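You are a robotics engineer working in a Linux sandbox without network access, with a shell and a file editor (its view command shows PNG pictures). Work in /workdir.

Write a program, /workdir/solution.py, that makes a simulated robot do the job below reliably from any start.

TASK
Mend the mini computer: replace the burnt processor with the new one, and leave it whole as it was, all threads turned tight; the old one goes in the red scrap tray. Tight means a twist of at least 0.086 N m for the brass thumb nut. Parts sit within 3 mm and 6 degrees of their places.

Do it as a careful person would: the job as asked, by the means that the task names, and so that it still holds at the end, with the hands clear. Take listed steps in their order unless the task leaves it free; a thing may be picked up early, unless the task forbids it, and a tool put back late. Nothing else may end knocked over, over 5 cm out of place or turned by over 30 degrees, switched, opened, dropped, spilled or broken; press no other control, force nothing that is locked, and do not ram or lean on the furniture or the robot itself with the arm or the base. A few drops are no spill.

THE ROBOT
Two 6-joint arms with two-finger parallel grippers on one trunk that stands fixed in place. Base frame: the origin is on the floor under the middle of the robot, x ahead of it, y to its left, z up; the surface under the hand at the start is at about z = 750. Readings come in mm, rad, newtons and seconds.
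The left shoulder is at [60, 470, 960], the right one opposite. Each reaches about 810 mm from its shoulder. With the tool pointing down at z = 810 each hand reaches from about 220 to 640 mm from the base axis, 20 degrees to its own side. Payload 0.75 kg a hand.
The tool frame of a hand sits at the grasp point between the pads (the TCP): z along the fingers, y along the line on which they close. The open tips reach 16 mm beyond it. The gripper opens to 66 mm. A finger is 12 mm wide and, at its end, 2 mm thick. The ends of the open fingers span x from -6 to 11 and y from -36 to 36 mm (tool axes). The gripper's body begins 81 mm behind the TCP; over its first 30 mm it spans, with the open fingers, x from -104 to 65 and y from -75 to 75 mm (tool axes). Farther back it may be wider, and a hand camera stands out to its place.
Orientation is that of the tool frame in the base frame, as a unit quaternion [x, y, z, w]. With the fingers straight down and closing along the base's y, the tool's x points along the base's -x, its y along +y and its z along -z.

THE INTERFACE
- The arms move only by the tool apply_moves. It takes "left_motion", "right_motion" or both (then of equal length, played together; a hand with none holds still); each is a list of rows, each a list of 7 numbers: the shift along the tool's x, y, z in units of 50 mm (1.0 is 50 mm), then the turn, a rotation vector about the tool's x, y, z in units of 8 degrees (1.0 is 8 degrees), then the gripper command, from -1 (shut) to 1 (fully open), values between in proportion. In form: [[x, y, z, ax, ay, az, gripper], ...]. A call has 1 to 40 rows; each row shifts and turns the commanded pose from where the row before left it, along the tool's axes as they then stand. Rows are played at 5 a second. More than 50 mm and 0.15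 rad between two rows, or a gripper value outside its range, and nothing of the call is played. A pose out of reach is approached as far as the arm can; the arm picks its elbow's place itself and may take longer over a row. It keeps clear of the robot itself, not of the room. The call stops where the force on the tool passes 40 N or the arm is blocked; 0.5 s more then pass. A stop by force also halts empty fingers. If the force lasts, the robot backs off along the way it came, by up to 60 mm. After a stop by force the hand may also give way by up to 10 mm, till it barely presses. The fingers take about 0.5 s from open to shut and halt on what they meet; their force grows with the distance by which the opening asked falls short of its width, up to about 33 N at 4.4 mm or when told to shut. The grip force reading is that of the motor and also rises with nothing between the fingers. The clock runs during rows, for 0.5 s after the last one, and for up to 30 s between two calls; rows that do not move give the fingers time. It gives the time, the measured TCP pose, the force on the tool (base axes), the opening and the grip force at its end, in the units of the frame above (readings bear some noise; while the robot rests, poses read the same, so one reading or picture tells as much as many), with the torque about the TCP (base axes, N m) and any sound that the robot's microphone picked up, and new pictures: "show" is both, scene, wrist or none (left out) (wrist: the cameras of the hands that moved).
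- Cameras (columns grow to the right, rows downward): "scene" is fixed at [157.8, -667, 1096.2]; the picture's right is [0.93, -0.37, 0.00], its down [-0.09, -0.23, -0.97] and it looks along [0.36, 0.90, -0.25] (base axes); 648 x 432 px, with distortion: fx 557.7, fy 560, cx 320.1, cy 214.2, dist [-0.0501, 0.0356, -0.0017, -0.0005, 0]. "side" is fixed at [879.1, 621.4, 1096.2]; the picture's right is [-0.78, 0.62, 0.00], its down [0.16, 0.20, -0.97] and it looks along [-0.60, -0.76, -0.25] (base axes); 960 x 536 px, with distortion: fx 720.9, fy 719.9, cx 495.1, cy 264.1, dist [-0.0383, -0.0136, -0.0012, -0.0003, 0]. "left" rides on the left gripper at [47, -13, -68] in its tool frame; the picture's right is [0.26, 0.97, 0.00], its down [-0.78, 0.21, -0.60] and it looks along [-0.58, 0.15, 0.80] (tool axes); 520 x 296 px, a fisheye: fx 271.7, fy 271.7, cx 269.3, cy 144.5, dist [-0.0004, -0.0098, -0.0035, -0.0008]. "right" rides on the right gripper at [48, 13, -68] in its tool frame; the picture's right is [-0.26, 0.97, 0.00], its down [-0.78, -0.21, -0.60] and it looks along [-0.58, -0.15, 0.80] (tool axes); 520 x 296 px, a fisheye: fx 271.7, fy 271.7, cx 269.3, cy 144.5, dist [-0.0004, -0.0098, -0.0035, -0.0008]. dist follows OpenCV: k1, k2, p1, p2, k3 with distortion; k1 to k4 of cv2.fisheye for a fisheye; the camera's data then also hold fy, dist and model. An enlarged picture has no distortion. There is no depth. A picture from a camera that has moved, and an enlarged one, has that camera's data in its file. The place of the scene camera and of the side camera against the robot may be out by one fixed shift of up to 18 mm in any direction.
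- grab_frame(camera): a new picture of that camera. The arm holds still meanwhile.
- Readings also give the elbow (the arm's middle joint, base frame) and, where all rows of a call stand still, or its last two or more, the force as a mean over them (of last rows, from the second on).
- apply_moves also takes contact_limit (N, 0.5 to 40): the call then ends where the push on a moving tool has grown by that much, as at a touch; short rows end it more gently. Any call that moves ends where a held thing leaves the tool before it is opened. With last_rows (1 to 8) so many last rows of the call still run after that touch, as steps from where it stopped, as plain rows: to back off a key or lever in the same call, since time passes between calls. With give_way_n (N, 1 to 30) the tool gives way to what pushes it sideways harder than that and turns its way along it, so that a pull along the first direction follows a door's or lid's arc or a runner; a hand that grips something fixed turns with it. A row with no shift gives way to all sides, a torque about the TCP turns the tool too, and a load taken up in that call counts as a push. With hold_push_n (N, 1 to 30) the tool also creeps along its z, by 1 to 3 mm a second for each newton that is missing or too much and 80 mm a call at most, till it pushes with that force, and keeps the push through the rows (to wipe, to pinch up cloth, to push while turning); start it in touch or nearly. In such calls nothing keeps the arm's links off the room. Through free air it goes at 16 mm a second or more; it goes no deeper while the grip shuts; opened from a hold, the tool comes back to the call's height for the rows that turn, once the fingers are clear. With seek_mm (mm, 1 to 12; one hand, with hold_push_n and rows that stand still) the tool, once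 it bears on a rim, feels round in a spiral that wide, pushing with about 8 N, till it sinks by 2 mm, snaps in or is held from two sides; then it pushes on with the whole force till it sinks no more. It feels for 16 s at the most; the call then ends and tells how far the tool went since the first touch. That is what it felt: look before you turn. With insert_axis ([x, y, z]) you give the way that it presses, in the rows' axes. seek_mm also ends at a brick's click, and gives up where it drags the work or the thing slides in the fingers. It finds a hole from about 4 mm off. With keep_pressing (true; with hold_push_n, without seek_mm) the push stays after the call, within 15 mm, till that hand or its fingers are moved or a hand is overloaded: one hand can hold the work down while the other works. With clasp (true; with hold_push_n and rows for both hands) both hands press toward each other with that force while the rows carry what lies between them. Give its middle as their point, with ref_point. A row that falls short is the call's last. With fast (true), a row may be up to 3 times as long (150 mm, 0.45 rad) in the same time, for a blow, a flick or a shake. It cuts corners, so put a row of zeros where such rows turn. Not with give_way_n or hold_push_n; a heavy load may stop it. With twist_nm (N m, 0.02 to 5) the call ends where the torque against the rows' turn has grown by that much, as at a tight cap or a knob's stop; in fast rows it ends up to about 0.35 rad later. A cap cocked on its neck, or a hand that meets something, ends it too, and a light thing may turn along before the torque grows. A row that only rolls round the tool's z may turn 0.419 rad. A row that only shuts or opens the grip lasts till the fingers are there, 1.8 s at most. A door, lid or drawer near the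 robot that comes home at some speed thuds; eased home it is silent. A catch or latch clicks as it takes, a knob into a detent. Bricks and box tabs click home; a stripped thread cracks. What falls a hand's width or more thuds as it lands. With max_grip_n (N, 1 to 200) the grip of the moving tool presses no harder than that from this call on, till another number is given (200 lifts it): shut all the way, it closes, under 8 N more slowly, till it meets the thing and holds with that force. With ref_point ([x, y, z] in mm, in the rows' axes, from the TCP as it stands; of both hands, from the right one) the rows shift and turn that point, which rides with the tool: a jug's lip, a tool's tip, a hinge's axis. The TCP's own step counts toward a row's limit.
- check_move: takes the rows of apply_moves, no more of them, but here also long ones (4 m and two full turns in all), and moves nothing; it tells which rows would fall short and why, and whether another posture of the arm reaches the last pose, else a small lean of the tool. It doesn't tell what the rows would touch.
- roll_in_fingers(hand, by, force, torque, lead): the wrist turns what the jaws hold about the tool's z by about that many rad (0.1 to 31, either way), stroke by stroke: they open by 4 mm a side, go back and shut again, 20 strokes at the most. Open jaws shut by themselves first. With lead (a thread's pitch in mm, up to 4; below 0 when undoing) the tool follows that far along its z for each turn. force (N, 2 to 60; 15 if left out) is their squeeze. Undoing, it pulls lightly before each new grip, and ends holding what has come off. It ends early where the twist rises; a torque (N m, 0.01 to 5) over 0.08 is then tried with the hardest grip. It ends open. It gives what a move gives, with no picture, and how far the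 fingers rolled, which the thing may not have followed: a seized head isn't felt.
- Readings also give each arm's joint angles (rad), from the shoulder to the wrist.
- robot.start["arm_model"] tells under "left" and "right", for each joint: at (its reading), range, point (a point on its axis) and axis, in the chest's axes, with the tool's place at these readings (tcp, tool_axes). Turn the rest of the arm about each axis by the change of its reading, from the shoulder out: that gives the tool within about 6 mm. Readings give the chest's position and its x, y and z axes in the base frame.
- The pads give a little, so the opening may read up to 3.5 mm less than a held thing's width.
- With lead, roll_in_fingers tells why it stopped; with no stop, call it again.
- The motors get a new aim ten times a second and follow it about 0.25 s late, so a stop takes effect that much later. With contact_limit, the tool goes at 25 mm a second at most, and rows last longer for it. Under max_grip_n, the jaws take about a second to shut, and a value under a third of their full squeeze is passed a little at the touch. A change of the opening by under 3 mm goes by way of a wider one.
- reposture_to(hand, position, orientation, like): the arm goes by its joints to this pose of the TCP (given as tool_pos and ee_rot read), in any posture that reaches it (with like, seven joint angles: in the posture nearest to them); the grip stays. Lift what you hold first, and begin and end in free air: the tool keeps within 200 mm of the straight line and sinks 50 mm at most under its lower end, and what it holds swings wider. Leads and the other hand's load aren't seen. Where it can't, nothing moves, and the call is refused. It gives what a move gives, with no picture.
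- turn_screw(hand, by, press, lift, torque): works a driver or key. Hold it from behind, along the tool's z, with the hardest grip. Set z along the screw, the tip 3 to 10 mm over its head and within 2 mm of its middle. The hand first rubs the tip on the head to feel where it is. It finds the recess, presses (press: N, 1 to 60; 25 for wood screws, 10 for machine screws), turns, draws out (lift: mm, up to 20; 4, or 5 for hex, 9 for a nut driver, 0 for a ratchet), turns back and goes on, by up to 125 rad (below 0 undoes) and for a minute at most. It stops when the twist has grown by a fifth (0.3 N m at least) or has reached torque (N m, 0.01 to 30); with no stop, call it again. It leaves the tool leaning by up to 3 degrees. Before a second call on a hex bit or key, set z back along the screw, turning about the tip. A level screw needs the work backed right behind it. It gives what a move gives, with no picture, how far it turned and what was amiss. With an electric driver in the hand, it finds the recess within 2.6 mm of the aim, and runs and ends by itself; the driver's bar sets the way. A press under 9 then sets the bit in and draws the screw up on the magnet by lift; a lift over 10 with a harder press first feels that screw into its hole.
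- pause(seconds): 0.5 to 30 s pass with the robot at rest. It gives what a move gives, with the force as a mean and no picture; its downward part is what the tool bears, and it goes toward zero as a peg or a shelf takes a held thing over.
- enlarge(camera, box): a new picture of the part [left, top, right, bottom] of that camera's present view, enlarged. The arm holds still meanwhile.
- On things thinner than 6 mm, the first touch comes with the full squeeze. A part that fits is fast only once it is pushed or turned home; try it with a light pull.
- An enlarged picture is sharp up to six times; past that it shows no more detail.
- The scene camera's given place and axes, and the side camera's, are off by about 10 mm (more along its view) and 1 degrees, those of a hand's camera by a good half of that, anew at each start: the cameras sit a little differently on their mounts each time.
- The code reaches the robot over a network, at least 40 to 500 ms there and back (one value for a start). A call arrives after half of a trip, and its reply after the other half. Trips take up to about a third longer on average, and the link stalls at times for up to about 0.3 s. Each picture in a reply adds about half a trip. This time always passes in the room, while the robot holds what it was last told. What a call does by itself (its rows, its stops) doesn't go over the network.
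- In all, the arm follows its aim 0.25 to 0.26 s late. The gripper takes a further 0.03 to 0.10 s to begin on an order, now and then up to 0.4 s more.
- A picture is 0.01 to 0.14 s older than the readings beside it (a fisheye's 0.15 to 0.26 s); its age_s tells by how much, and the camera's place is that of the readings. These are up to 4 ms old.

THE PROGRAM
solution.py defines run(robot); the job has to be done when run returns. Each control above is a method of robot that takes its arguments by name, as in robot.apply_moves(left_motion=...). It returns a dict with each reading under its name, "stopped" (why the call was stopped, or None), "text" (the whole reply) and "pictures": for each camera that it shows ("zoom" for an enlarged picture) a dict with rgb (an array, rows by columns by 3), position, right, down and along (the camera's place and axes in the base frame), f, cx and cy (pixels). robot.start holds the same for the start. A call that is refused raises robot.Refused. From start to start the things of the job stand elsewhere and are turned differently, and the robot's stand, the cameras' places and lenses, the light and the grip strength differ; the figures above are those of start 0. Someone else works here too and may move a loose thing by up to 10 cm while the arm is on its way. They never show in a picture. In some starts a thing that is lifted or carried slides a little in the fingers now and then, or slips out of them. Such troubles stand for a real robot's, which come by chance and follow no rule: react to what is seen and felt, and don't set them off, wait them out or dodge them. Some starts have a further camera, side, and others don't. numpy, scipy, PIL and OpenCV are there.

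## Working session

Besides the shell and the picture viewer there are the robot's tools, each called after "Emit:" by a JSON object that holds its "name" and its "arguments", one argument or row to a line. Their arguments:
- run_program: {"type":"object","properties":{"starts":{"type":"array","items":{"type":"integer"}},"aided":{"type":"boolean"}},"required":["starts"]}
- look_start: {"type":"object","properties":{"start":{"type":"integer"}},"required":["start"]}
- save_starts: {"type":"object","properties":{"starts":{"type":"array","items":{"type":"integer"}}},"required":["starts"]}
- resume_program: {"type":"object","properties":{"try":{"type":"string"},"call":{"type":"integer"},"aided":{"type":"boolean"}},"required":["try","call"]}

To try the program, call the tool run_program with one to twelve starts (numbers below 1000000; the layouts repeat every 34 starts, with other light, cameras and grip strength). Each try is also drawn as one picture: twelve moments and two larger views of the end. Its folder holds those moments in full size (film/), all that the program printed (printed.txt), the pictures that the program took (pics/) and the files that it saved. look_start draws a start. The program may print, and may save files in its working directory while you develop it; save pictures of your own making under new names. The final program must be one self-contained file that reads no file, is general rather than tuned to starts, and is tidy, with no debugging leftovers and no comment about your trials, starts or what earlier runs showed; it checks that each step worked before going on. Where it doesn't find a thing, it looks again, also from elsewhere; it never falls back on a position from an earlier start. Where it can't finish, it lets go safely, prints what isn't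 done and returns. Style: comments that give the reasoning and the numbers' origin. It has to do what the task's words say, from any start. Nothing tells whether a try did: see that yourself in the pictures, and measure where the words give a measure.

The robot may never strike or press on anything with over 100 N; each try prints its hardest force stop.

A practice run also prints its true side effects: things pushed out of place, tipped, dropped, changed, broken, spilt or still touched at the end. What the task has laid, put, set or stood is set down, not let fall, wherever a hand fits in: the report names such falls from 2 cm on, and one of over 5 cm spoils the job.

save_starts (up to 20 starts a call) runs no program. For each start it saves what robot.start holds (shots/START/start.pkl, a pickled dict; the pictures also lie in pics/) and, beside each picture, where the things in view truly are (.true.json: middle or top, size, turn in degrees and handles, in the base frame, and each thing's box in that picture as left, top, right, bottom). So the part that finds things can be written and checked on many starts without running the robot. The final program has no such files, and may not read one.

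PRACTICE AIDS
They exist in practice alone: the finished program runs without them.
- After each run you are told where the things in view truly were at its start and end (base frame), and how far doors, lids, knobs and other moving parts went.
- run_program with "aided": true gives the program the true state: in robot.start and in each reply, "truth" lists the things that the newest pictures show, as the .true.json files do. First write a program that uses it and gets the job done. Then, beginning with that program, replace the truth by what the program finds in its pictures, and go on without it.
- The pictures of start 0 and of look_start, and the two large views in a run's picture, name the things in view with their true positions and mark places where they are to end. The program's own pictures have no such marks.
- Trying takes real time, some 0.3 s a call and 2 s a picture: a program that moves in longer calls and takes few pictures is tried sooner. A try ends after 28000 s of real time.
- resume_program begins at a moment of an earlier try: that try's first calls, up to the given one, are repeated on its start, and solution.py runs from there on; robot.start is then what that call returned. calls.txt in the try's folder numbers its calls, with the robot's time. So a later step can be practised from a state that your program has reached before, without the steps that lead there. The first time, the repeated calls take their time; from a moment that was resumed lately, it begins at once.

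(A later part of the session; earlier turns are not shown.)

```bash
cd /workdir; cat src/g_planning.py; cat src/h_handling.py
```

```text
# ----------------------------------------------------------------------------
# Choosing places
# ----------------------------------------------------------------------------

REACH = 585.0       # from the shoulder, fingers straight down and high enough to carry a part over the posts
MOST_PITCH = 40 * DEG       # with the fingertips on the bench, the gripper's body then just clears it


def tipped(lean):
    """A tool that stands on its fingertips at the origin, leaning so that they point away from the robot."""
    return pointing_down((0, 0, 0), 0, -lean) @ pose((-TIP_X, 0, -TIP))


def placed(points, x, y, yaw):
    """The points of a thing (n by 2) for each of many poses."""
    c, s = np.cos(yaw)[:, None], np.sin(yaw)[:, None]
    return np.stack([x[:, None] + c * points[:, 0] - s * points[:, 1], y[:, None] + s * points[:, 0] + c * points[:, 1]], -1)


class Planning(Looking):
    def stud_reach(self, x, y, yaw):
        studs = placed(np.array([(-STUD_X, 0), (STUD_X, 0)]), *np.atleast_1d(x, y, yaw))
        return self.left.distance(studs).max(1)

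    def slide_goal(self, cost, but=()):
        """The pose that the computer can be slid to in a straight line, at the least cost(x, y, yaw) and well clear of all."""
        room = self.bench.room([(thing, 14 if thing is self.rest else 0) for thing in self.standing(self.computer, *but)])
        start = np.array(place_of(self.computer.T))
        shifts = np.arange(-240, 241, 6.0)
        steps = np.stack(np.meshgrid(shifts, shifts, np.arange(-90, 91, 6) * DEG), -1).reshape(-1, 3)
        costs = cost(*(start + steps).T)
        cheap = np.argsort(costs)[:20000]
        steps, costs, outline = steps[cheap], costs[cheap], border(*CASE, 17)
        clearance = np.array([room(placed(outline, *(start + share * steps).T)).min(1) for share in np.linspace(0, 1, 8)])
        best = np.argmin(costs + 0.6 * (np.maximum(14 - clearance, 0) ** 2).sum(0))
        if clearance[:, best].min() < min(0, clearance[0, best] - 4):
            return self.computer.T
        x, y, yaw = start + steps[best]
        return flat(x, y, self.bench.height, yaw)

    def work_place(self, but=()):
        """Nuts can be turned only with the fingers straight down; turning drags the computer by up to 15 mm."""
        x0, y0, yaw0 = place_of(self.computer.T)
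        return self.slide_goal(lambda x, y, yaw: np.hypot(x - x0, y - y0) + 70 * np.abs(yaw - yaw0)
                               + 4 * np.maximum(self.stud_reach(x, y, yaw) - (REACH - 30), 0), but)

    def bare_places(self, arm, part, twists, cost):
        """Level poses for the held part with bare bench round it and the fingers, the cheapest by cost(places) first."""
        room = self.bench.room([(thing, 18 if thing is self.computer else 8) for thing in self.standing(part)])
        x, y, twist = (a.ravel() for a in np.meshgrid(np.arange(280, 640, 8.0), np.arange(-300, 760, 8.0), twists))
        yaw = np.arctan2(y - arm.chain.shoulder[1], x - arm.chain.shoulder[0]) + twist - heading(inv(part.local))
        clearance = room(placed(patch(0, 0, max(part.size[0], 26), part.opening + 10, 14), x, y, yaw)).min(1)
        costs = cost(np.c_[x, y]) + 25 * np.abs(twist) - 3 * np.minimum(clearance, 22)
        for k in np.argsort(costs):
            if clearance[k] >= 6 and np.isfinite(costs[k]):
                yield flat(x[k], y[k], self.bench.height, yaw[k])

    def holding(self, arm, part, place):
        """The tool pose that sets the held part on the place, as upright as the hand can turn it.

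        Beyond REACH the burnt processor may be tipped onto its near edge: at 25 degrees its middle is 8 mm up.
        """
        up = part.local[:3, 2]
        pitch = np.clip(np.arctan2(up[0], -up[2]), -MOST_PITCH, MOST_PITCH) * (abs(up[1]) < 0.7)
        upright = pointing_down(place[:3, 3], yaw_of(place) + heading(inv(part.local)), pitch)
        for lean in np.arange(0, 26 if part is self.old else 1, 5) * DEG:
            T = arm.leaning(upright, lean)
            box = apply(T @ part.local, part.box())
            T[:3, 3] += place[:3, 3] - (*box[:, :2].mean(0), box[:, 2].min())
            if arm.reaches(T, 45):
                return T
        raise Trouble(f"the {arm.side} arm can't reach the place for {part.name}")

    def first_fit(self, arm, part, places):
        room = self.bench.room([])
        for place, _ in zip(places, range(3000)):
            with contextlib.suppress(Trouble):
                T = self.holding(arm, part, place)
                if self.body_is_free(T, room) and self.headroom(arm, T, -99, margin=5, gap=4) <= 0:
                    return place
        raise Trouble(f"there is no room to set {part.name} down")

    def parking(self, arm, part, goal=None):
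        """A place near the computer, but off its way to the goal, and off the ways back to where things stood."""
        ways = [(self.computer, self.computer.home if goal is None else goal, 120)]
        if part is not self.rest:
            ways.append((self.rest, self.rest.home, 45))

        def cost(places):
            apart = [np.linalg.norm(places[:, None] - np.linspace(thing.T[:2, 3], end[:2, 3], 5), axis=-1).min(1) - size
                     for thing, end, size in ways]
            reach = arm.distance(places)
            fine = (reach > 280) & (reach < REACH - 25) & (np.min(apart, 0) > part.size[0] / 2)
            return np.where(fine, apart[0] + 0.3 * reach, np.inf)

        return self.first_fit(arm, part, self.bare_places(arm, part, np.arange(-80, 81, 20) * DEG, cost))

    def homing(self, arm, part):
        """The bare place next to where the part stood, turned as it was."""
        twist = arm.twist(level(part.home) @ inv(part.local))
        places = self.bare_places(arm, part, [twist], lambda places: 5 * np.linalg.norm(places - part.home[:2, 3], axis=1))
        return self.first_fit(arm, part, places)

    def hand_over(self, arm, part):
        """A place that both arms reach with as little lean as can be."""
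        def cost(places):
            reach = np.maximum(self.left.distance(places), self.right.distance(places))
            return np.where(reach < REACH + 90, 2 * np.maximum(reach, REACH - 20), np.inf)

        return self.first_fit(arm, part, self.bare_places(arm, part, np.arange(-30, 31, 15) * DEG, cost))

    def grip_among(self, arm, thing, grips, places, lift=30, spare=0):
        """Of the grips (lists for ever more lean), the one with the least twist that has reach and room at all places."""
        def works(grip):
            return (all(arm.reaches(T @ grip, lift, spare) for T in places)
                    and self.headroom(arm, thing.T @ grip, -99, 1, 1, but=(thing, thing.carrier, self.rest)) <= 0)

        for choice in grips:
            good = list(filter(works, choice))
            if good:
                return min(good, key=lambda grip: max(abs(arm.twist(T @ grip)) for T in places))
        return None

    def any_grip(self, arm, part):
        """For a part that lies anyhow: the grip and the opening that best avoid all else and let it be set upright."""
        half = (part.size[2] - part.grip[1]) / 2        # of the band that the pads bear on
        frames = [(flat(0, 0, part.grip[1] + half, yaw), part.size[1]) for yaw in np.arange(0, 6.28, part.period)]
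        if part.round:      # lying on its side, it can also be got out by its ends
            frames += [(pose((0, 0, part.size[2] / 2), turn((end * np.pi / 2, 0, 0))), part.size[2]) for end in (-1, 1)]
        offsets = [0] if part.round else np.array([0, -0.2, 0.2, -0.35, 0.35]) * min(part.size[0], 100)
        choices = []
        for frame, width in frames:
            across = (part.T @ frame)[:3, 1]
            if abs(across[2]) > 0.65:
                continue
            down = unit(across * across[2] - (0, 0, 1))
            for pitch, x, depth in itertools.product(np.linspace(-1, 1, 7) * MOST_PITCH, offsets, (1, 0.3)):
                R = np.c_[np.cross(across, down), across, down] @ turn((0, pitch, 0))
                T = pose(apply(part.T @ frame, (x, 0, 0)), R) @ pose((-TIP_X, 0, depth * half - TIP))
                askew = np.arccos(np.clip(-R[:, 2] @ part.T[:3, 2], -1, 1))
                cost = 12 * max(askew - MOST_PITCH, 0) + 2 * askew + abs(pitch) + 2 * abs(across[2]) + abs(x) / 15 - depth
                cost += 0.3 * abs(arm.twist(T)) + 6 * (width != part.size[1])
                choices += [(cost - spare / 8, T, min(width + spare, FULL_OPENING)) for spare in (10, 5)]
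        costs, tools, openings = (np.array(column) for column in zip(*choices))
        for opening in set(openings):
            # The fingertips may just touch what lies under them.
            points = np.array([apply(backed(T, 2), finger_points(opening)) for T in tools[openings == opening]])
            clearance = self.clearance(points, part)
            costs[openings == opening] += np.where(clearance > -2, 2 * np.maximum(2 - clearance, 0) ** 2, np.inf)
        room = self.bench.room([])
        for k in np.argsort(costs)[:np.isfinite(costs).sum()]:
            T = tools[k]
            if (self.body_is_free(T, room) and self.clearance(apply(T, BODY), part) > 5
                    and arm.reaches(T, 40) and arm.reaches(backed(T, 60), 0)):
                return inv(part.T) @ T, openings[k]
        raise Trouble(f"the {arm.side} hand can't get at {part.name}")


# ----------------------------------------------------------------------------
# Taking, putting, sliding and screwing
# ----------------------------------------------------------------------------

STROKE = 2.7        # the wrist rolls to 3.05 rad either way
WALL = 3.2
TWIST = 0.13        # N m: half as much again as is asked for, and half of what makes the fingers slip


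class Handling(Planning):
    def seat_of(self, part, height=0.0):
        return self.computer.T @ raised(part.seat, height)

    def misfit(self, part):
        """How far the part lies beside its seat (at its worst corner), how high above it, and how tilted."""
        T = inv(self.seat_of(part)) @ part.T
        corners = np.zeros((1, 3)) if part.round else np.c_[rectangle(0, 0, *part.size[:2] * 0.85), np.zeros(4)]
        return np.linalg.norm((apply(T, corners) - corners)[:, :2], axis=1).max(), T[2, 3], tilt_of(T)

    def sits(self, part):
        """Whether a part is in its seat; a nut counts from where it rests on its thread."""
        if part.carrier is not self.computer:
            return False
        beside, height, tilt = self.misfit(part)
        return beside < 2.4 and height < part.stops + (2.5 if part.round else 1.6) and tilt < (10 if part.round else 4) * DEG

    def stands(self, part):
        """Whether a part is upright on the bench, or on the chip rest."""
        upright = tilt_of(part.T) < (10 if part.round else 5) * DEG
        return upright and (part.carrier is self.rest or part.carrier is None and part.T[2, 3] < self.bench.height + 14)

    def check(self, arm, *things):
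        if not self.see(arm, *things):
            raise Trouble(f"{things[-1].name} isn't seen where it should be")

    def approach(self, arm, thing, grip, clear, beside, far=22):
        """Brings the open fingers to just before the grip (a tool pose in the thing's frame); from clear back they touch nothing."""
        self.travel(arm, backed(thing.T @ grip, clear + far))
        self.check(arm, thing)
        for _ in range(3):
            arm.settle(backed(thing.T @ grip, clear + 4), beside, 3)
            self.check(arm, thing)
            if np.hypot(*gap_between(thing.T @ grip, arm.T)[:2]) < beside + 0.3:
                break

    def usual_grip(self, arm, part):
        """Across a part's y, from the side that suits the wrist both here and at the seat. None where that won't do."""
        if not (self.sits(part) or self.stands(part)):
            return None
        # In the socket the fingertips have to land on its ledge, which ends 2.8 mm beyond the processor.
        arm.opening = 42 if part in (self.old, self.new) and self.sits(part) else part.opening
        scrap = part is self.old and part.carrier is None
        grips = [[flat(0, 0, 0, yaw) @ pose((part.grip[0], 0, part.grip[1] + 4 * np.sin(lean))) @ tipped(lean)
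                  for yaw in np.arange(0, 6.28, part.period if part.round or scrap else np.pi)]
                 for lean in np.arange(0, 21 if scrap else 1, 5) * DEG]
        places = [part.T] if part.round or part in (self.old, self.rest) else [part.T, self.seat_of(part)]
        return self.grip_among(arm, part, grips, places)

    def take(self, arm, part):
        """Grips a part, however it lies, and lifts it clear of its pins or guides."""
        thin, inside = part in (self.old, self.new), part.carrier is self.computer
        grip = self.usual_grip(arm, part)
        usual = grip is not None
        if not usual:
            grip, arm.opening = self.any_grip(arm, part)
        snug = arm.opening < part.size[1] + 6
        self.approach(arm, part, grip, part.size[2] - part.grip[1] + 4 * (not usual), 1.2 if snug else 1.6, 22 if usual else 35)
        goal = part.T @ grip
        if usual and part.grip[1] == 0 and (inside or part.T[2, 3] < self.bench.height + REST_HEIGHT / 2):
            arm.bear_down(goal)         # it is only 4 mm thick: the fingertips go right down to what it lies on
        else:
            arm.settle(raised(goal, -0.3), 2, 1.1 if thin or not usual else 1.8, touching=True)
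        if gap_between(arm.T, goal)[2] > 2.6:
            raise Trouble(f"the fingers didn't get down beside {part.name}")
        arm.grip(0)
        if not part.fits(arm.gap, abs(grip[2, 1]) > 0.7):
            raise Trouble(f"the fingers didn't close on {part.name}")
        part.put(part.T, arm)
        part.fast = False
        arm.move(raised(arm.T, part.catch + 7 if inside else 12), speed=25, touching=True)
        self.check(arm, part)

    def let_go(self, arm, part, carrier):
        part.put(part.T, carrier)
        arm.grip(part.opening)
        arm.move(backed(arm.T, part.size[2] - part.grip[1] + 15), speed=50)
        self.check(arm, part)

    def set_down(self, arm, part, choose):
        """Sets the held part down at choose(arm, part), asked again once the place has been seen from close by."""
        place = choose(arm, part)
        for _ in range(4):
            self.travel(arm, raised(self.holding(arm, part, place), 26))
            view = self.view(arm)
            if not self.spot(view, part):
                raise Trouble(f"{part.name} isn't seen in the fingers")
            self.bench.note(self.behind(view), anew=True)
            if self.bench.room([])(apply(place, part.box())).min() > 0:
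                break
            place = choose(arm, part)
        self.lower(arm, part, place)

    def lower(self, arm, part, place):
        goal = self.holding(arm, part, place)
        arm.move(raised(goal, 5), speed=60)
        if arm.bear_down(goal) > 6:
            raise Trouble(f"something is in the way of {part.name}")
        if tilt_of(part.T) < 40 * DEG:
            part.put(flat(*part.T[:2, 3], min(part.T[2, 3], place[2, 3] + 1), yaw_of(part.T)), arm)
        self.let_go(arm, part, None)

    def park(self, arm, part):
        """Stands a part on the bench. A nut that lies upside down is turned in two goes."""
        for _ in range(4):
            if part.carrier is not arm:
                self.take(arm, part)
            self.set_down(arm, part, self.parking)
            if self.stands(part):
                return
        raise Trouble(f"{part.name} doesn't stay upright")

    def insert(self, arm, part):
        """Lines the held part up over its seat by eye, and lowers it. It goes on only if it is seen to have entered."""
        def tool(height):
            if part.local[2, 2] > -np.cos(12 * DEG):
                raise Trouble(f"{part.name} hangs askew in the fingers")
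            if not part.round:
                return self.seat_of(part, height) @ inv(part.local)
            T = self.seat_of(part, height)
            return T @ flat(0, 0, 0, -arm.twist(T @ inv(part.local))) @ inv(part.local)

        self.travel(arm, tool(part.catch + 14))
        self.check(arm, self.computer, part)
        clicks = arm.clicks
        for _ in range(12):
            arm.settle(tool(part.catch + 4), 0.8 * part.play, 2)
            self.check(arm, self.computer, part)
            if self.misfit(part)[0] > part.play:
                continue
            arm.move(tool(part.catch - 4), speed=20, touching=True)
            self.check(arm, self.computer, part)
            beside, height, _ = self.misfit(part)
            if beside < part.play + 0.5 and height < max(part.catch - 1.2, 1.5):
                break
            arm.move(raised(arm.T, 8), speed=30)
        else:
            raise Trouble(f"{part.name} doesn't go onto its seat")
        # The bracket is fast only once it has been pressed home, which is heard.
        for depth in (3, 6, 10, 14, None):
            if self.misfit(part)[1] < part.stops + 1.3 and (part is not self.bracket or arm.clicks > clicks):
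                part.fast = not part.round
                return
            if depth is None:
                raise Trouble(f"{part.name} doesn't go all the way down")
            arm.move(tool(part.stops - depth), speed=20, touching=True)
            self.check(arm, self.computer, part)

    def wall_grip(self, arm, goal):
        """A grip on a long wall of the case, between the sockets and a corner, and how far toward the goal it serves."""
        start = level(self.computer.T)
        sites = [flat(a * 63, b * (CASE[1] - WALL) / 2, BOARD) for a, b in CORNERS]
        grips = [[site @ flat(0, 0, 4 * np.sin(lean), yaw) @ tipped(lean) for site in sites for yaw in (0, np.pi)]
                 for lean in np.arange(0, 31, 5) * DEG]
        for share in (1, 0.7, 0.4):
            way = [between(start, goal, part) for part in np.linspace(0, share, 4)]
            near = [[grip for grip in choice if max(abs(arm.twist(T @ grip)) for T in way) < 2.2] for choice in grips]
            grip = self.grip_among(arm, self.computer, near, way, 75, 8)
            if grip is not None:
                return grip, way[-1]
        raise Trouble("the computer is out of reach")

    def slide(self, goal):
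        """Draws the computer over the bench by its wall."""
        arm, computer = self.left, self.computer
        arm.opening = 14
        grip, goal = self.wall_grip(arm, goal)
        self.approach(arm, computer, grip, RIM - BOARD, 1.8)
        if arm.bear_down(computer.T @ grip) > 3:
            raise Trouble("the fingers didn't get down beside the case's wall")
        arm.grip(0)
        if not 0.8 < arm.gap < WALL + 1:
            raise Trouble("the fingers didn't close on the case's wall")
        start, held, sink = level(computer.T), inv(arm.T) @ computer.T, 1.5
        goal[:2, 3] += 4 * unit(goal[:2, 3] - start[:2, 3])     # its drag holds the arm back by about this
        count = 1 + int(np.linalg.norm(gap_between(start, goal) / np.repeat([30, 12 * DEG], 3)))
        try:
            # The arm's sag changes on the way, and would lift the fingers off the wall: each leg makes up for the last.
            for share in np.arange(1, count + 1) / count:
                T = between(start, goal, share) @ inv(held)
                arm.move(raised(T, -sink), speed=45, touching=True)
                sink = np.clip(sink + arm.T[2, 3] - T[2, 3] - 0.5, -3, 9)
        finally:
            computer.put(flat(*(arm.T @ held)[:2, 3], self.bench.height, yaw_of(arm.T @ held)))
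        arm.grip(14)
        arm.move(raised(arm.T, 43), speed=60)
        self.check(arm, computer)

    def grip_nut(self, arm, nut, roll):
        """With the fingers open round a nut: rolls to the start of a stroke, centres the wrist's axis on it, and grips."""
        arm.insist(arm.roll(roll))
        self.check(arm, nut)
        goal = self.computer.T @ pointing_down(nut.local[:3, 3] + (0, 0, nut.grip[1] + TIP), heading(inv(self.computer.T) @ arm.T))
        off = arm.T[:3, 3] - goal[:3, 3]
        if np.hypot(*off[:2]) > 1.0 or abs(off[2]) > 1.6:
            arm.settle(goal, 1.0, 1.6, tries=4)
        arm.grip(0)
        if not nut.fits(arm.gap):
            raise Trouble("the fingers didn't close on the thumb nut")

    def around_nut(self, arm, nut):
        grip = self.usual_grip(arm, nut)
        if grip is None:
            raise Trouble("the thumb nut is out of reach")
        self.approach(arm, nut, grip, nut.size[2] - nut.grip[1], 1.6)
        arm.settle(nut.T @ grip, 2, 1.6, touching=True)

    def comes_off(self, arm, nut):
        """Tries the gripped nut with a short lift. If the thread still holds it, the hand goes down again."""
        low = arm.T
        nut.put(nut.T, arm)
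        try:
            arm.move(raised(low, 6), speed=20, touching=True)
            if self.see(arm, self.computer, nut) and self.misfit(nut)[1] > nut.stops + 2:
                return True
            arm.move(low, speed=20, touching=True)
        except Trouble:
            pass
        nut.put(self.seat_of(nut, nut.stops), self.computer)
        return False

    def unscrew(self, arm, nut):
        """Turns a nut off its stud, and ends holding it. A stroke raises it by 0.6 mm."""
        self.around_nut(arm, nut)
        for _ in range(14):
            self.grip_nut(arm, nut, STROKE)
            nut.fast = False
            nearly_free = self.misfit(nut)[1] > nut.stops - 0.5
            arm.insist(arm.roll(-STROKE))
            if nearly_free and self.comes_off(arm, nut):
                return arm.move(raised(arm.T, nut.catch), speed=25, touching=True)
            arm.grip(nut.opening)
        raise Trouble("the thumb nut doesn't come off")

    def screw_down(self, arm, nut, stops):
        """With the fingers open round a nut on its stud: turns it until the twist has ended so many strokes in a row."""
        count = strokes_low = 0
        for _ in range(18):
            self.grip_nut(arm, nut, -STROKE)
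            low = self.misfit(nut)[1] < 2.6
            strokes_low += low
            # Six strokes are more than the last 2.6 mm take: by then it is a weak grip that slips before the twist is there.
            stopped = arm.roll(STROKE, twist_nm=TWIST if strokes_low <= 6 else 0.1)
            arm.grip(nut.opening)
            felt = low and "torque" in (stopped or "")
            count = count + 1 if felt and arm.rolled < 1.5 - STROKE else int(felt)
            if count == stops:
                return
        raise Trouble("the thumb nut doesn't get tight")

    def ease_off(self, arm, nut):
        """The bar rocks on the heat sink, so a nut that is alone on it goes 4 rad too deep: this turns it back by that."""
        self.grip_nut(arm, nut, STROKE)
        arm.roll(STROKE - 4)
        arm.grip(nut.opening)

    def leave_nut(self, arm, nut):
        arm.move(raised(arm.T, 22), speed=50)
        self.check(arm, nut)
```

```bash
cd /workdir; cat src/i_job.py; cat dev/x.py
```

```text
# ----------------------------------------------------------------------------
# The job
# ----------------------------------------------------------------------------

class Repair(Handling):
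    """Each step goes by where the things are, so it can be begun again after a mishap."""

    def __init__(self, robot):
        super().__init__(robot)
        self.arm = self.left    # the one at work; the other keeps out of its way
        self.ready = set()      # the arms whose errors have been measured
        self.corner = None      # the corner of the socket that the yellow triangle belongs in

    def mending(self):
        parts = [self.bracket, *self.nuts, self.bar, self.sink]
        steps = [("find the computer and the new processor", self.get_ready), ("bring the computer within reach", self.bring_near)]
        steps += [(f"take out {part.name}", self.take_out, part) for part in parts]
        steps += [("note how the processor lies", self.note_corner, self.old), (f"take out {self.old.name}", self.take_out, self.old)]
        steps += [(f"put in {part.name}", self.put_in, part) for part in (self.new, self.sink, self.bar, *self.nuts)]
        steps += [(f"tighten {nut.name}", self.tighten, nut) for nut in self.nuts[::-1]]
        return steps + [(f"put in {self.bracket.name}", self.put_in, self.bracket)]

    def tidying(self):
        return [("slide the computer back", self.slide_back), ("put the chip rest back", self.put_back, self.rest),
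                (f"put {self.old.name} in the tray", self.scrap, self.old)]

    def get_ready(self):
        for arm in (self.right, self.left):
            self.learn_eye(arm)
        self.withdraw(self.right)
        self.find(self.left, self.computer, 3)
        self.calibrate(self.left, 3)
        self.survey(self.left)
        self.ready.add(self.left)
        self.computer.home, self.rest.home = self.computer.T, self.rest.T

    def switch_to(self, arm):
        """Clears the other arm out of the way, and measures this one's errors if that is still to do."""
        if arm is not self.arm:
            self.withdraw(self.arm)
            self.arm = arm
        if arm not in self.ready:
            self.calibrate(arm, 3, anchored=True)
            self.ready.add(arm)

    def spare_reach(self, T):
        return REACH - self.stud_reach(*place_of(T))[0]

    def bring_near(self):
        """Slides the computer to where the left hand can turn both nuts. The chip rest may have to make way."""
        arm, start = self.left, self.computer.T
        for margin in (8, 4, 0, -4):
            if self.spare_reach(self.computer.T) > margin:
                break
            goal = self.work_place()
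            if self.spare_reach(goal) < 20:
                better = self.work_place(but=[self.rest])
                if self.spare_reach(better) > self.spare_reach(goal) + 5:
                    goal = better
                    self.take(arm, self.rest)
                    self.set_down(arm, self.rest, lambda *both: self.parking(*both, better))
            self.slide(goal)
        if np.linalg.norm(self.computer.T[:2, 3] - start[:2, 3]) > 60:
            self.calibrate(arm, 0.7)        # the arm's errors change with its posture
        if self.spare_reach(self.computer.T) < -8:
            raise Trouble("the computer can't be brought within reach")

    def astray(self, thing, *place):
        """How far a thing is (or would be, at the place) from where it stood, 1 degree counting as 2 mm."""
        (x, y, yaw), (x0, y0, yaw0) = place or place_of(thing.T), place_of(thing.home)
        return np.hypot(x - x0, y - y0) + 2 * np.abs(wrap(yaw - yaw0)) / DEG

    def slide_back(self):
        for near in (25, 30, 35, 45):
            if self.astray(self.computer) < near:
                return
            self.slide(self.slide_goal(lambda *place: 3 * self.astray(self.computer, *place)))
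        raise Trouble("the computer isn't back in its place")

    def put_back(self, part):
        if self.astray(part) > 30:
            if part.carrier is not self.left:
                self.take(self.left, part)
            self.set_down(self.left, part, self.homing)

    def take_out(self, part):
        if part.round and self.sits(part):
            self.unscrew(self.arm, part)
        if not self.stands(part):
            self.park(self.arm, part)

    def read_corner(self, part):
        """Looks at a processor from straight above, where its yellow triangle shows whichever way it lies."""
        for distance, swing in ((150, 0), (170, 0.6), (170, -0.6)):
            self.gaze(self.arm, part.middle, distance, swing, 10 * DEG)
            view = self.view(self.arm)
            if part.carrier is self.computer:
                self.spot(view, self.computer)
            if self.spot(view, part):
                corner = self.marked_corner(view, part)
                if corner is not None:
                    return corner
        raise Trouble(f"the mark on {part.name} isn't seen")

    def note_corner(self, part):
        self.corner = self.read_corner(part)

    def align_axes(self, part):
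        """Turns the new processor's frame so that its seat is the one with the triangle where the old one's was."""
        part.local = part.local @ flat(0, 0, 0, (self.read_corner(part) - self.corner) * np.pi / 2)

    def put_in(self, part):
        arm = self.arm
        if part is self.new and (self.stands(part) or part.carrier is self.computer and tilt_of(part.T) < 4 * DEG):
            self.align_axes(part)
        if not self.sits(part) or part is self.bracket and not part.fast:
            if self.usual_grip(arm, part) is None:
                self.park(arm, part)
                if part is self.new:
                    self.align_axes(part)
            self.take(arm, part)
            self.insert(arm, part)
            if part.round:
                part.put(part.T, self.computer)
                arm.grip(part.opening)
            else:
                self.let_go(arm, part, self.computer)
            if part is self.new:
                self.align_axes(part)
        elif part.round:
            self.around_nut(arm, part)
        if part.round:
            alone = not all(map(self.sits, self.nuts))
            self.screw_down(arm, part, 1 if alone else 2)
            part.fast = not alone
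            if alone:
                self.ease_off(arm, part)
            self.leave_nut(arm, part)
        if not self.sits(part):
            raise Trouble(f"{part.name} doesn't sit in its place")

    def tighten(self, nut):
        if not nut.fast:
            self.put_in(nut)

    def in_tray(self, part):
        return part.carrier is None and np.all(np.abs(apply(inv(self.tray.T), part.middle) - (0, 0, 6)) < (32, 25, 7))

    def scrap(self, part):
        """Puts the burnt processor in the tray. Where no arm reaches both, it changes hands by way of the bench."""
        if not self.tray.known:
            self.switch_to(self.right)
            self.find(self.right, self.tray)
        if self.in_tray(part):
            return
        arm, other = sorted((self.left, self.right), key=lambda arm: max(arm.distance(self.tray.middle), REACH + 30))
        if part.carrier is other or (part.carrier is None and not self.can_take(arm, part)):
            self.switch_to(other)
            if part.carrier is not other:
                self.take(other, part)
            self.set_down(other, part, self.hand_over)
        self.switch_to(arm)
        if part.carrier is not arm:
            self.take(arm, part)
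        self.gaze(arm, self.tray.middle, 200)
        self.check(arm, part, self.tray)
        place = flat(*self.tray.T[:2, 3], self.bench.height + TRAY_FLOOR, arm.bearing(self.tray.middle) - heading(inv(part.local)))
        self.travel(arm, raised(self.holding(arm, part, place), 32))
        self.check(arm, part, self.tray)
        self.lower(arm, part, pose(self.tray.T[:3, 3] - place[:3, 3] + (0, 0, TRAY_FLOOR)) @ place)
        if not self.in_tray(part):
            raise Trouble(f"{part.name} isn't in the tray")

    def can_take(self, arm, part):
        with contextlib.suppress(Trouble):
            if self.usual_grip(arm, part) is None:
                self.any_grip(arm, part)
            return arm.distance(part.middle) < REACH + 95
        return False

    def free_fingers(self, arm):
        """Opens the fingers a little and draws them back, unless they still hold their load."""
        load = self.load(arm)
        arm.run([arm.row()])
        if load and not (arm.opening == 0 and load.fits(arm.gap, abs(load.local[1, 2]) > 0.7)):
            load.put(load.T)
            load.doubt = 60
        if self.load(arm) is None:
            if arm.opening == 0:
                arm.grip(arm.gap + 8)
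            with contextlib.suppress(Trouble):
                arm.move(backed(arm.T, 20), speed=50)

    def refind(self, arm, thing):
        """Looks at where a thing should be, and seeks it if it isn't there."""
        for swing in () if thing.doubt else (0, 0.6):
            self.gaze(arm, thing.middle, 150 + thing.size[0] / 2, swing)
            view = self.view(arm)
            if thing.carrier is self.computer:
                self.spot(view, self.computer, [thing])
            if self.spot(view, thing):
                return
        if isinstance(thing, Part):
            return self.seek(arm, thing)
        thing.doubt = 110       # someone may have moved it by 10 cm
        self.find(arm, thing)

    def recover(self, part=None):
        """After a mishap: finds out anew where the computer and the part are."""
        arm = self.arm
        self.free_fingers(arm)
        if arm not in self.ready:
            return
        if self.load(arm):
            self.set_down(arm, self.load(arm), self.parking)
        before = self.computer.T
        self.refind(arm, self.computer)
        if self.astray(self.computer, *place_of(before)) < 30 and np.linalg.norm((self.computer.T - before)[:2, 3]) > 25:
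            self.computer.home = self.computer.T        # where someone else has put it, it may stay
        if self.new.carrier is self.rest and part in (None, self.new):
            self.refind(arm, self.rest)
        if part:
            self.refind(arm, part)
        if part is self.old and self.bracket.fast:
            if self.tray.known:
                self.refind(arm, self.tray)
        elif part:
            self.bring_near()

    def attempt(self, step, *parts, tries=10):
        """Tells whether the step was done. A ValueError is what numpy makes of a view that shows nothing to fit."""
        for done in range(tries):
            try:
                if done:
                    self.recover(*parts)
                step(*parts)
                return True
            except (Trouble, ValueError, self.robot.Refused) as trouble:
                print(f"Setback: {trouble}.")
        return False

    def stand_clear(self):
        """Sets down what the hand may still hold, and takes the hand away."""
        self.free_fingers(self.arm)
        if self.load(self.arm):
            self.set_down(self.arm, self.load(self.arm), self.parking)
        self.withdraw(self.arm)


def run(robot):
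    job = Repair(robot)
    left = job.mending()
    while left and job.attempt(*left[0][1:]):
        del left[0]
    left = left + job.tidying() if left else [step for step in job.tidying() if not job.attempt(*step[1:])]
    job.attempt(job.stand_clear, tries=3)
    print("Not done: " + "; ".join(name for name, *_ in left) + "." if left else "The computer is mended.")
"""dev harness: logging wrappers round the real program"""
from v import *
import v as _v, os, json, time, functools, traceback
LOG=open('log.txt','a') if os.path.basename(os.path.dirname(os.getcwd()))=='runs' else sys.stdout
depth=[0]
def log(*a): print(' '*depth[0]+' '.join(str(x) for x in a),file=LOG,flush=True)
class Rec:
    def __init__(s,robot): s.robot=robot; s.start=robot.start; s.n=0; s.t=0; s.Refused=robot.Refused; s.truth=robot.start.get('truth'); s.pics=0
    last={}
    def watch(s):
        for t in s.truth:
            if 'centre' not in t or 'yaw' not in t or 'nut' in t['name']: continue
            c=np.array(t['centre']); o=s.last.get(t['name']); s.last[t['name']]=c
            if o is not None and np.linalg.norm(c-o)>25: log('TRUE',t['name'],o,'->',c,t['yaw'],t['tilt'])
    def __getattr__(s,name):
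        f=getattr(s.robot,name)
        def call(**k):
            r=f(**k); s.n+=1; s.t=r.get('time_s',s.t); s.pics+=name in('enlarge','grab_frame')
            if r.get('truth'): s.truth=r['truth']; s.watch()
            extra=[l[:200] for l in r['text'].split('\n') if not l.startswith(('time_s','left_','right_','stops so far','chest','left joints','right joints'))]
            if extra and name not in('enlarge','grab_frame'): log('##',s.n,name,{a:b for a,b in k.items() if 'motion' not in a},extra)
            return r
        return call
def tr(robot,*names): return [(t['name'][:9],t['centre'],t['yaw'],t['tilt']) for t in robot.truth or [] if 'yaw' in t and 'centre' in t and any(n in t['name'] for n in names)]
def brief(a):
    if isinstance(a,Thing): return a.name[4:] if a.name[0]=='t' else 'nut%d'%(a.seat[0,3]>0)
    if isinstance(a,Arm): return a.side[0].upper()
    if isinstance(a,np.ndarray) and a.shape==(4,4): return '%s@%.0f'%(a[:3,3].round(1),(yaw_of(a) if a[2,2]>0 else heading(a))/DEG)
    if isinstance(a,(View,Fit)): return type(a).__name__
    if isinstance(a,float): return '%.2f'%a
    if isinstance(a,(tuple,list)): return '('+','.join(brief(x) for x in a)+')'
    if callable(a): return getattr(a,'__name__','f')
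    return str(a)
def six(g): return '%s %s'%(g[:3].round(1),(g[3:]/DEG).round(1))
def wrapm(cls,name,make):
    for c in cls.__mro__:
        if name in c.__dict__: setattr(c,name,functools.wraps(c.__dict__[name])(make(c.__dict__[name]))); return
def traced(f):
    def g(s,*a,**k):
        log('>',s.robot.n,'t%.0f'%s.robot.t,f.__name__,*map(brief,a),*['%s=%s'%(x,brief(y)) for x,y in k.items()]); depth[0]+=1
        try: r=f(s,*a,**k)
        except Trouble as e: log('TROUBLE',e); raise
        finally: depth[0]-=1
        if r is not None: log('<',f.__name__,brief(r))
        return r
    return g
PEND=[None]; SAVE=dict(views=True,pickles=True)
def flush():
    if PEND[0]:
        n,v,items=PEND[0]; PEND[0]=None
        im=draw(v.picture,[(sh,inv(v.camera)@T) for sh,T in items],[(a,inv(v.camera)@b) for a,b,_ in v.hiders])
        cv2.putText(im,str(n),(3,15),0,.5,(0,255,255)); cv2.imwrite('%03d_v.jpg'%n,im[...,::-1],[cv2.IMWRITE_JPEG_QUALITY,88])
def state_of(J): 
    c=copy.copy(J); c.robot=None; return c
def dump(J,f,extra):
    r=J.robot; J.robot=J.left.robot=J.right.robot=None
    keep=[(a,a.reply,a.lens.maps) for a in(J.left,J.right)]
    for a,_,_ in keep: a.reply={k:x for k,x in a.reply.items() if k not in('pictures','truth','arm_model')}; a.lens.maps={}
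    try: pickle.dump((r.n,J,extra),open(f,'wb'))
    finally:
        J.robot=J.left.robot=J.right.robot=r
        for a,x,m in keep: a.reply=x
def viewing(f):
    def g(s,arm,*a,**k):
        flush(); v=f(s,arm,*a,**k); PEND[0]=(s.robot.n,v,[]); s.robot.seen=v
        if SAVE['pickles']:
            p=v.picture; pickle.dump(dict(jpg=cv2.imencode('.png',p.rgb)[1],lens={k:getattr(p,k) for k in('f','centre','model','dist','cast')},camera=v.camera,tool=arm.T,gap=arm.gap,side=arm.side,q=arm.q,
              things=[(t.local,s.things.index(t.carrier) if isinstance(t.carrier,Thing) else t.carrier and t.carrier.side) for t in s.things],truth=s.robot.truth,bench=s.bench.height),open('%03d_v.pkl'%s.robot.n,'wb'))
        return v
    return g
def fitting(f):
    def g(s,view,thing,T,shift,angle,but=()):
        t=time.process_time(); r=f(s,view,thing,T,shift,angle,but); more=''
        if isinstance(thing.carrier,Arm): more='hand '+six(gap_between(inv(pointing_down((0,0,0))),inv(thing.carrier.T)@r.T))
        if isinstance(thing,Part) and s.computer.known and np.linalg.norm((inv(s.computer.T@thing.seat)@r.T)[:3,3])<40:
            D=inv(s.computer.T@thing.seat)@r.T; more+=' SEAT %s tilt %.1f yaw %.1f'%(D[:3,3].round(1),tilt_of(D)/DEG,0 if thing.round else yaw_of(D)/DEG)
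        if thing is s.computer: more='at '+brief(r.T)
        log(s.robot.n,'fit',brief(thing),'%.2f/%d'%(r.score,r.count),'' if r.good else 'BAD',six(gap_between(T,r.T)),more,'%.1fs'%(time.process_time()-t))
        if PEND[0] and PEND[0][1].picture is view.picture: PEND[0][2].append((s.whole(thing,but),r.T))
        return r
    return g
def moving(f):
    def g(a,*goals,**k):
        try: return f(a,*goals,**k)
        finally:
            r=a.reply; e=a.T[:3,3]-goals[-1][:3,3]
            log(a.robot.n,'move',brief(goals[-1]),'err',e.round(1),(turn_of(a.T[:3,:3]@goals[-1][:3,:3].T)/DEG).round(1),'F',r[a.side+'_force'],*(['gap',a.gap] if a.opening==0 else []))
    return g
def gripping(f):
    def g(a,o):
        z=a.T[:3,3]; f(a,o); log(a.robot.n,'grip',o,'->',a.gap,a.reply[a.side+'_grasp_force'],'moved',(a.T[:3,3]-z).round(1))
    return g
def rolling(f):
    def g(a,*x,**k):
        r=f(a,*x,**k); log(a.robot.n,'roll',*map(brief,x),k,'-> %.3f'%a.rolled,a.reply[a.side+'_torque'],'gap',a.gap); return r
    return g
def calibrating(f):
    def g(s,arm,*a,**k):
        try: return f(s,arm,*a,**k)
        finally: log('offsets',arm.offsets/DEG,brief(s.computer.T))
    return g
def searching(f):
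    def g(*a,**k):
        t=time.process_time(); r=f(*a,**k); log('search',[(brief(T),round(x,2)) for T,x in r],'%.1fs'%(time.process_time()-t)); return r
    return g
def locating(f):
    def g(views,shape,*a,**k):
        r=f(views,shape,*a,**k)
        if 'finger' in shape.tags: log('fingers %.2f'%r.score,six(gap_between(np.eye(4),r.T)))
        return r
    return g
def keeping(f):
    def g(s,*a,**k):
        dump(s,'job_%03d.pkl'%s.robot.n,None); return f(s,*a,**k)
    return g
def instrument():
    top=_v.__dict__.get('Repair',Looking)
    wrapm(top,'view',viewing); wrapm(top,'overview',viewing); wrapm(top,'fit',fitting); wrapm(top,'calibrate',calibrating)
    wrapm(Arm,'move',moving); wrapm(Arm,'grip',gripping); wrapm(Arm,'roll',rolling)
    _v.search=searching(_v.search); _v.locate=locating(_v.locate)
    for n in 'learn_eye calibrate hunt find survey withdraw take set_down let_go insert unscrew screw_down park seek any_grip slide scrap recover attempt parking work_place hand_over marked_corner refind homing'.split(): wrapm(top,n,traced)
    wrapm(top,'attempt',keeping)
def job(robot,f):
    robot.n,s,_=pickle.load(open(f,'rb')); s.robot=s.left.robot=s.right.robot=robot
    for a in(s.left,s.right): a.take(robot.start)
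    return s
def reload(f,J=None):
    """a saved view, with the beliefs at its time"""
    d=pickle.load(open(f,'rb')); L=d['lens']
    p=Picture(dict(rgb=cv2.imdecode(d['jpg'],1),f=L['f'][0],fy=L['f'][1],cx=L['centre'][0],cy=L['centre'][1],model=L['model'],dist=L['dist'],right=[1,0,0],down=[0,1,0],along=[0,0,1],position=[0,0,0]),L['cast'])
    class Rb: start=pickle.load(open('/workdir/shots/0/start.pkl','rb')); n=0; t=0
    J=J or _v.__dict__.get('Repair',Looking)(Rb); J.bench.height=d['bench']
    class A(Arm):
        def __init__(s): s.side=d['side']
        T=d['tool']
    hand=A()
    for t,(local,c) in zip(J.things,d['things']): t.local=local; t.carrier=J.things[c] if isinstance(c,int) else c and hand
    return J,View(p,d['camera'],[(fingers(d['gap']),d['tool'],1.0)]),d
def bench_map(J,scale=2):
    b=J.bench; im=np.repeat((b.wood*200).astype(np.uint8)[...,None],3,2); im[b.beyond,2]=255
    for t in J.standing(): im[b.under(t,0),:2]=(255,0)
    return cv2.resize(im[::-1,::-1],None,fx=scale,fy=scale,interpolation=cv2.INTER_NEAREST)
def loud(f):
    def g(*a,**k):
        try: return f(*a,**k)
        except Trouble: raise
        except Exception: log(traceback.format_exc()); raise
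    g.__name__=f.__name__
    return g
def drive(robot,first=0,last=99,pkl=None,before=None):
    instrument(); robot=Rec(robot); J=job(robot,pkl) if pkl else Repair(robot); t0=time.time(); robot.t=robot.start['time_s']
    Repair.recover=loud(Repair.recover); k=name=None
    try:
        if before: before(J)
        for k,(name,step,*a) in list(enumerate(J.mending()+J.tidying()))[first:last]:
            log('=== step',k,name,'call',robot.n,'t',robot.t)
            if not J.attempt(loud(step),*a): print('FAILED',k,name); break
            if k==0: cv2.imwrite('map.png',bench_map(J)[...,::-1])
        else:
            if last==99: J.attempt(J.stand_clear,tries=3)
            dump(J,'job_%03d.pkl'%robot.n,None); print('done')
    except Exception: print('step',k,name,traceback.format_exc().split('\n')[-2]); log(traceback.format_exc())
    flush(); print('sim',robot.t,'pics',robot.pics,'real %.0f cpu %.0f'%(time.time()-t0,time.process_time()),'MB',__import__('resource').getrusage(0).ru_maxrss//1024)
    return J
```

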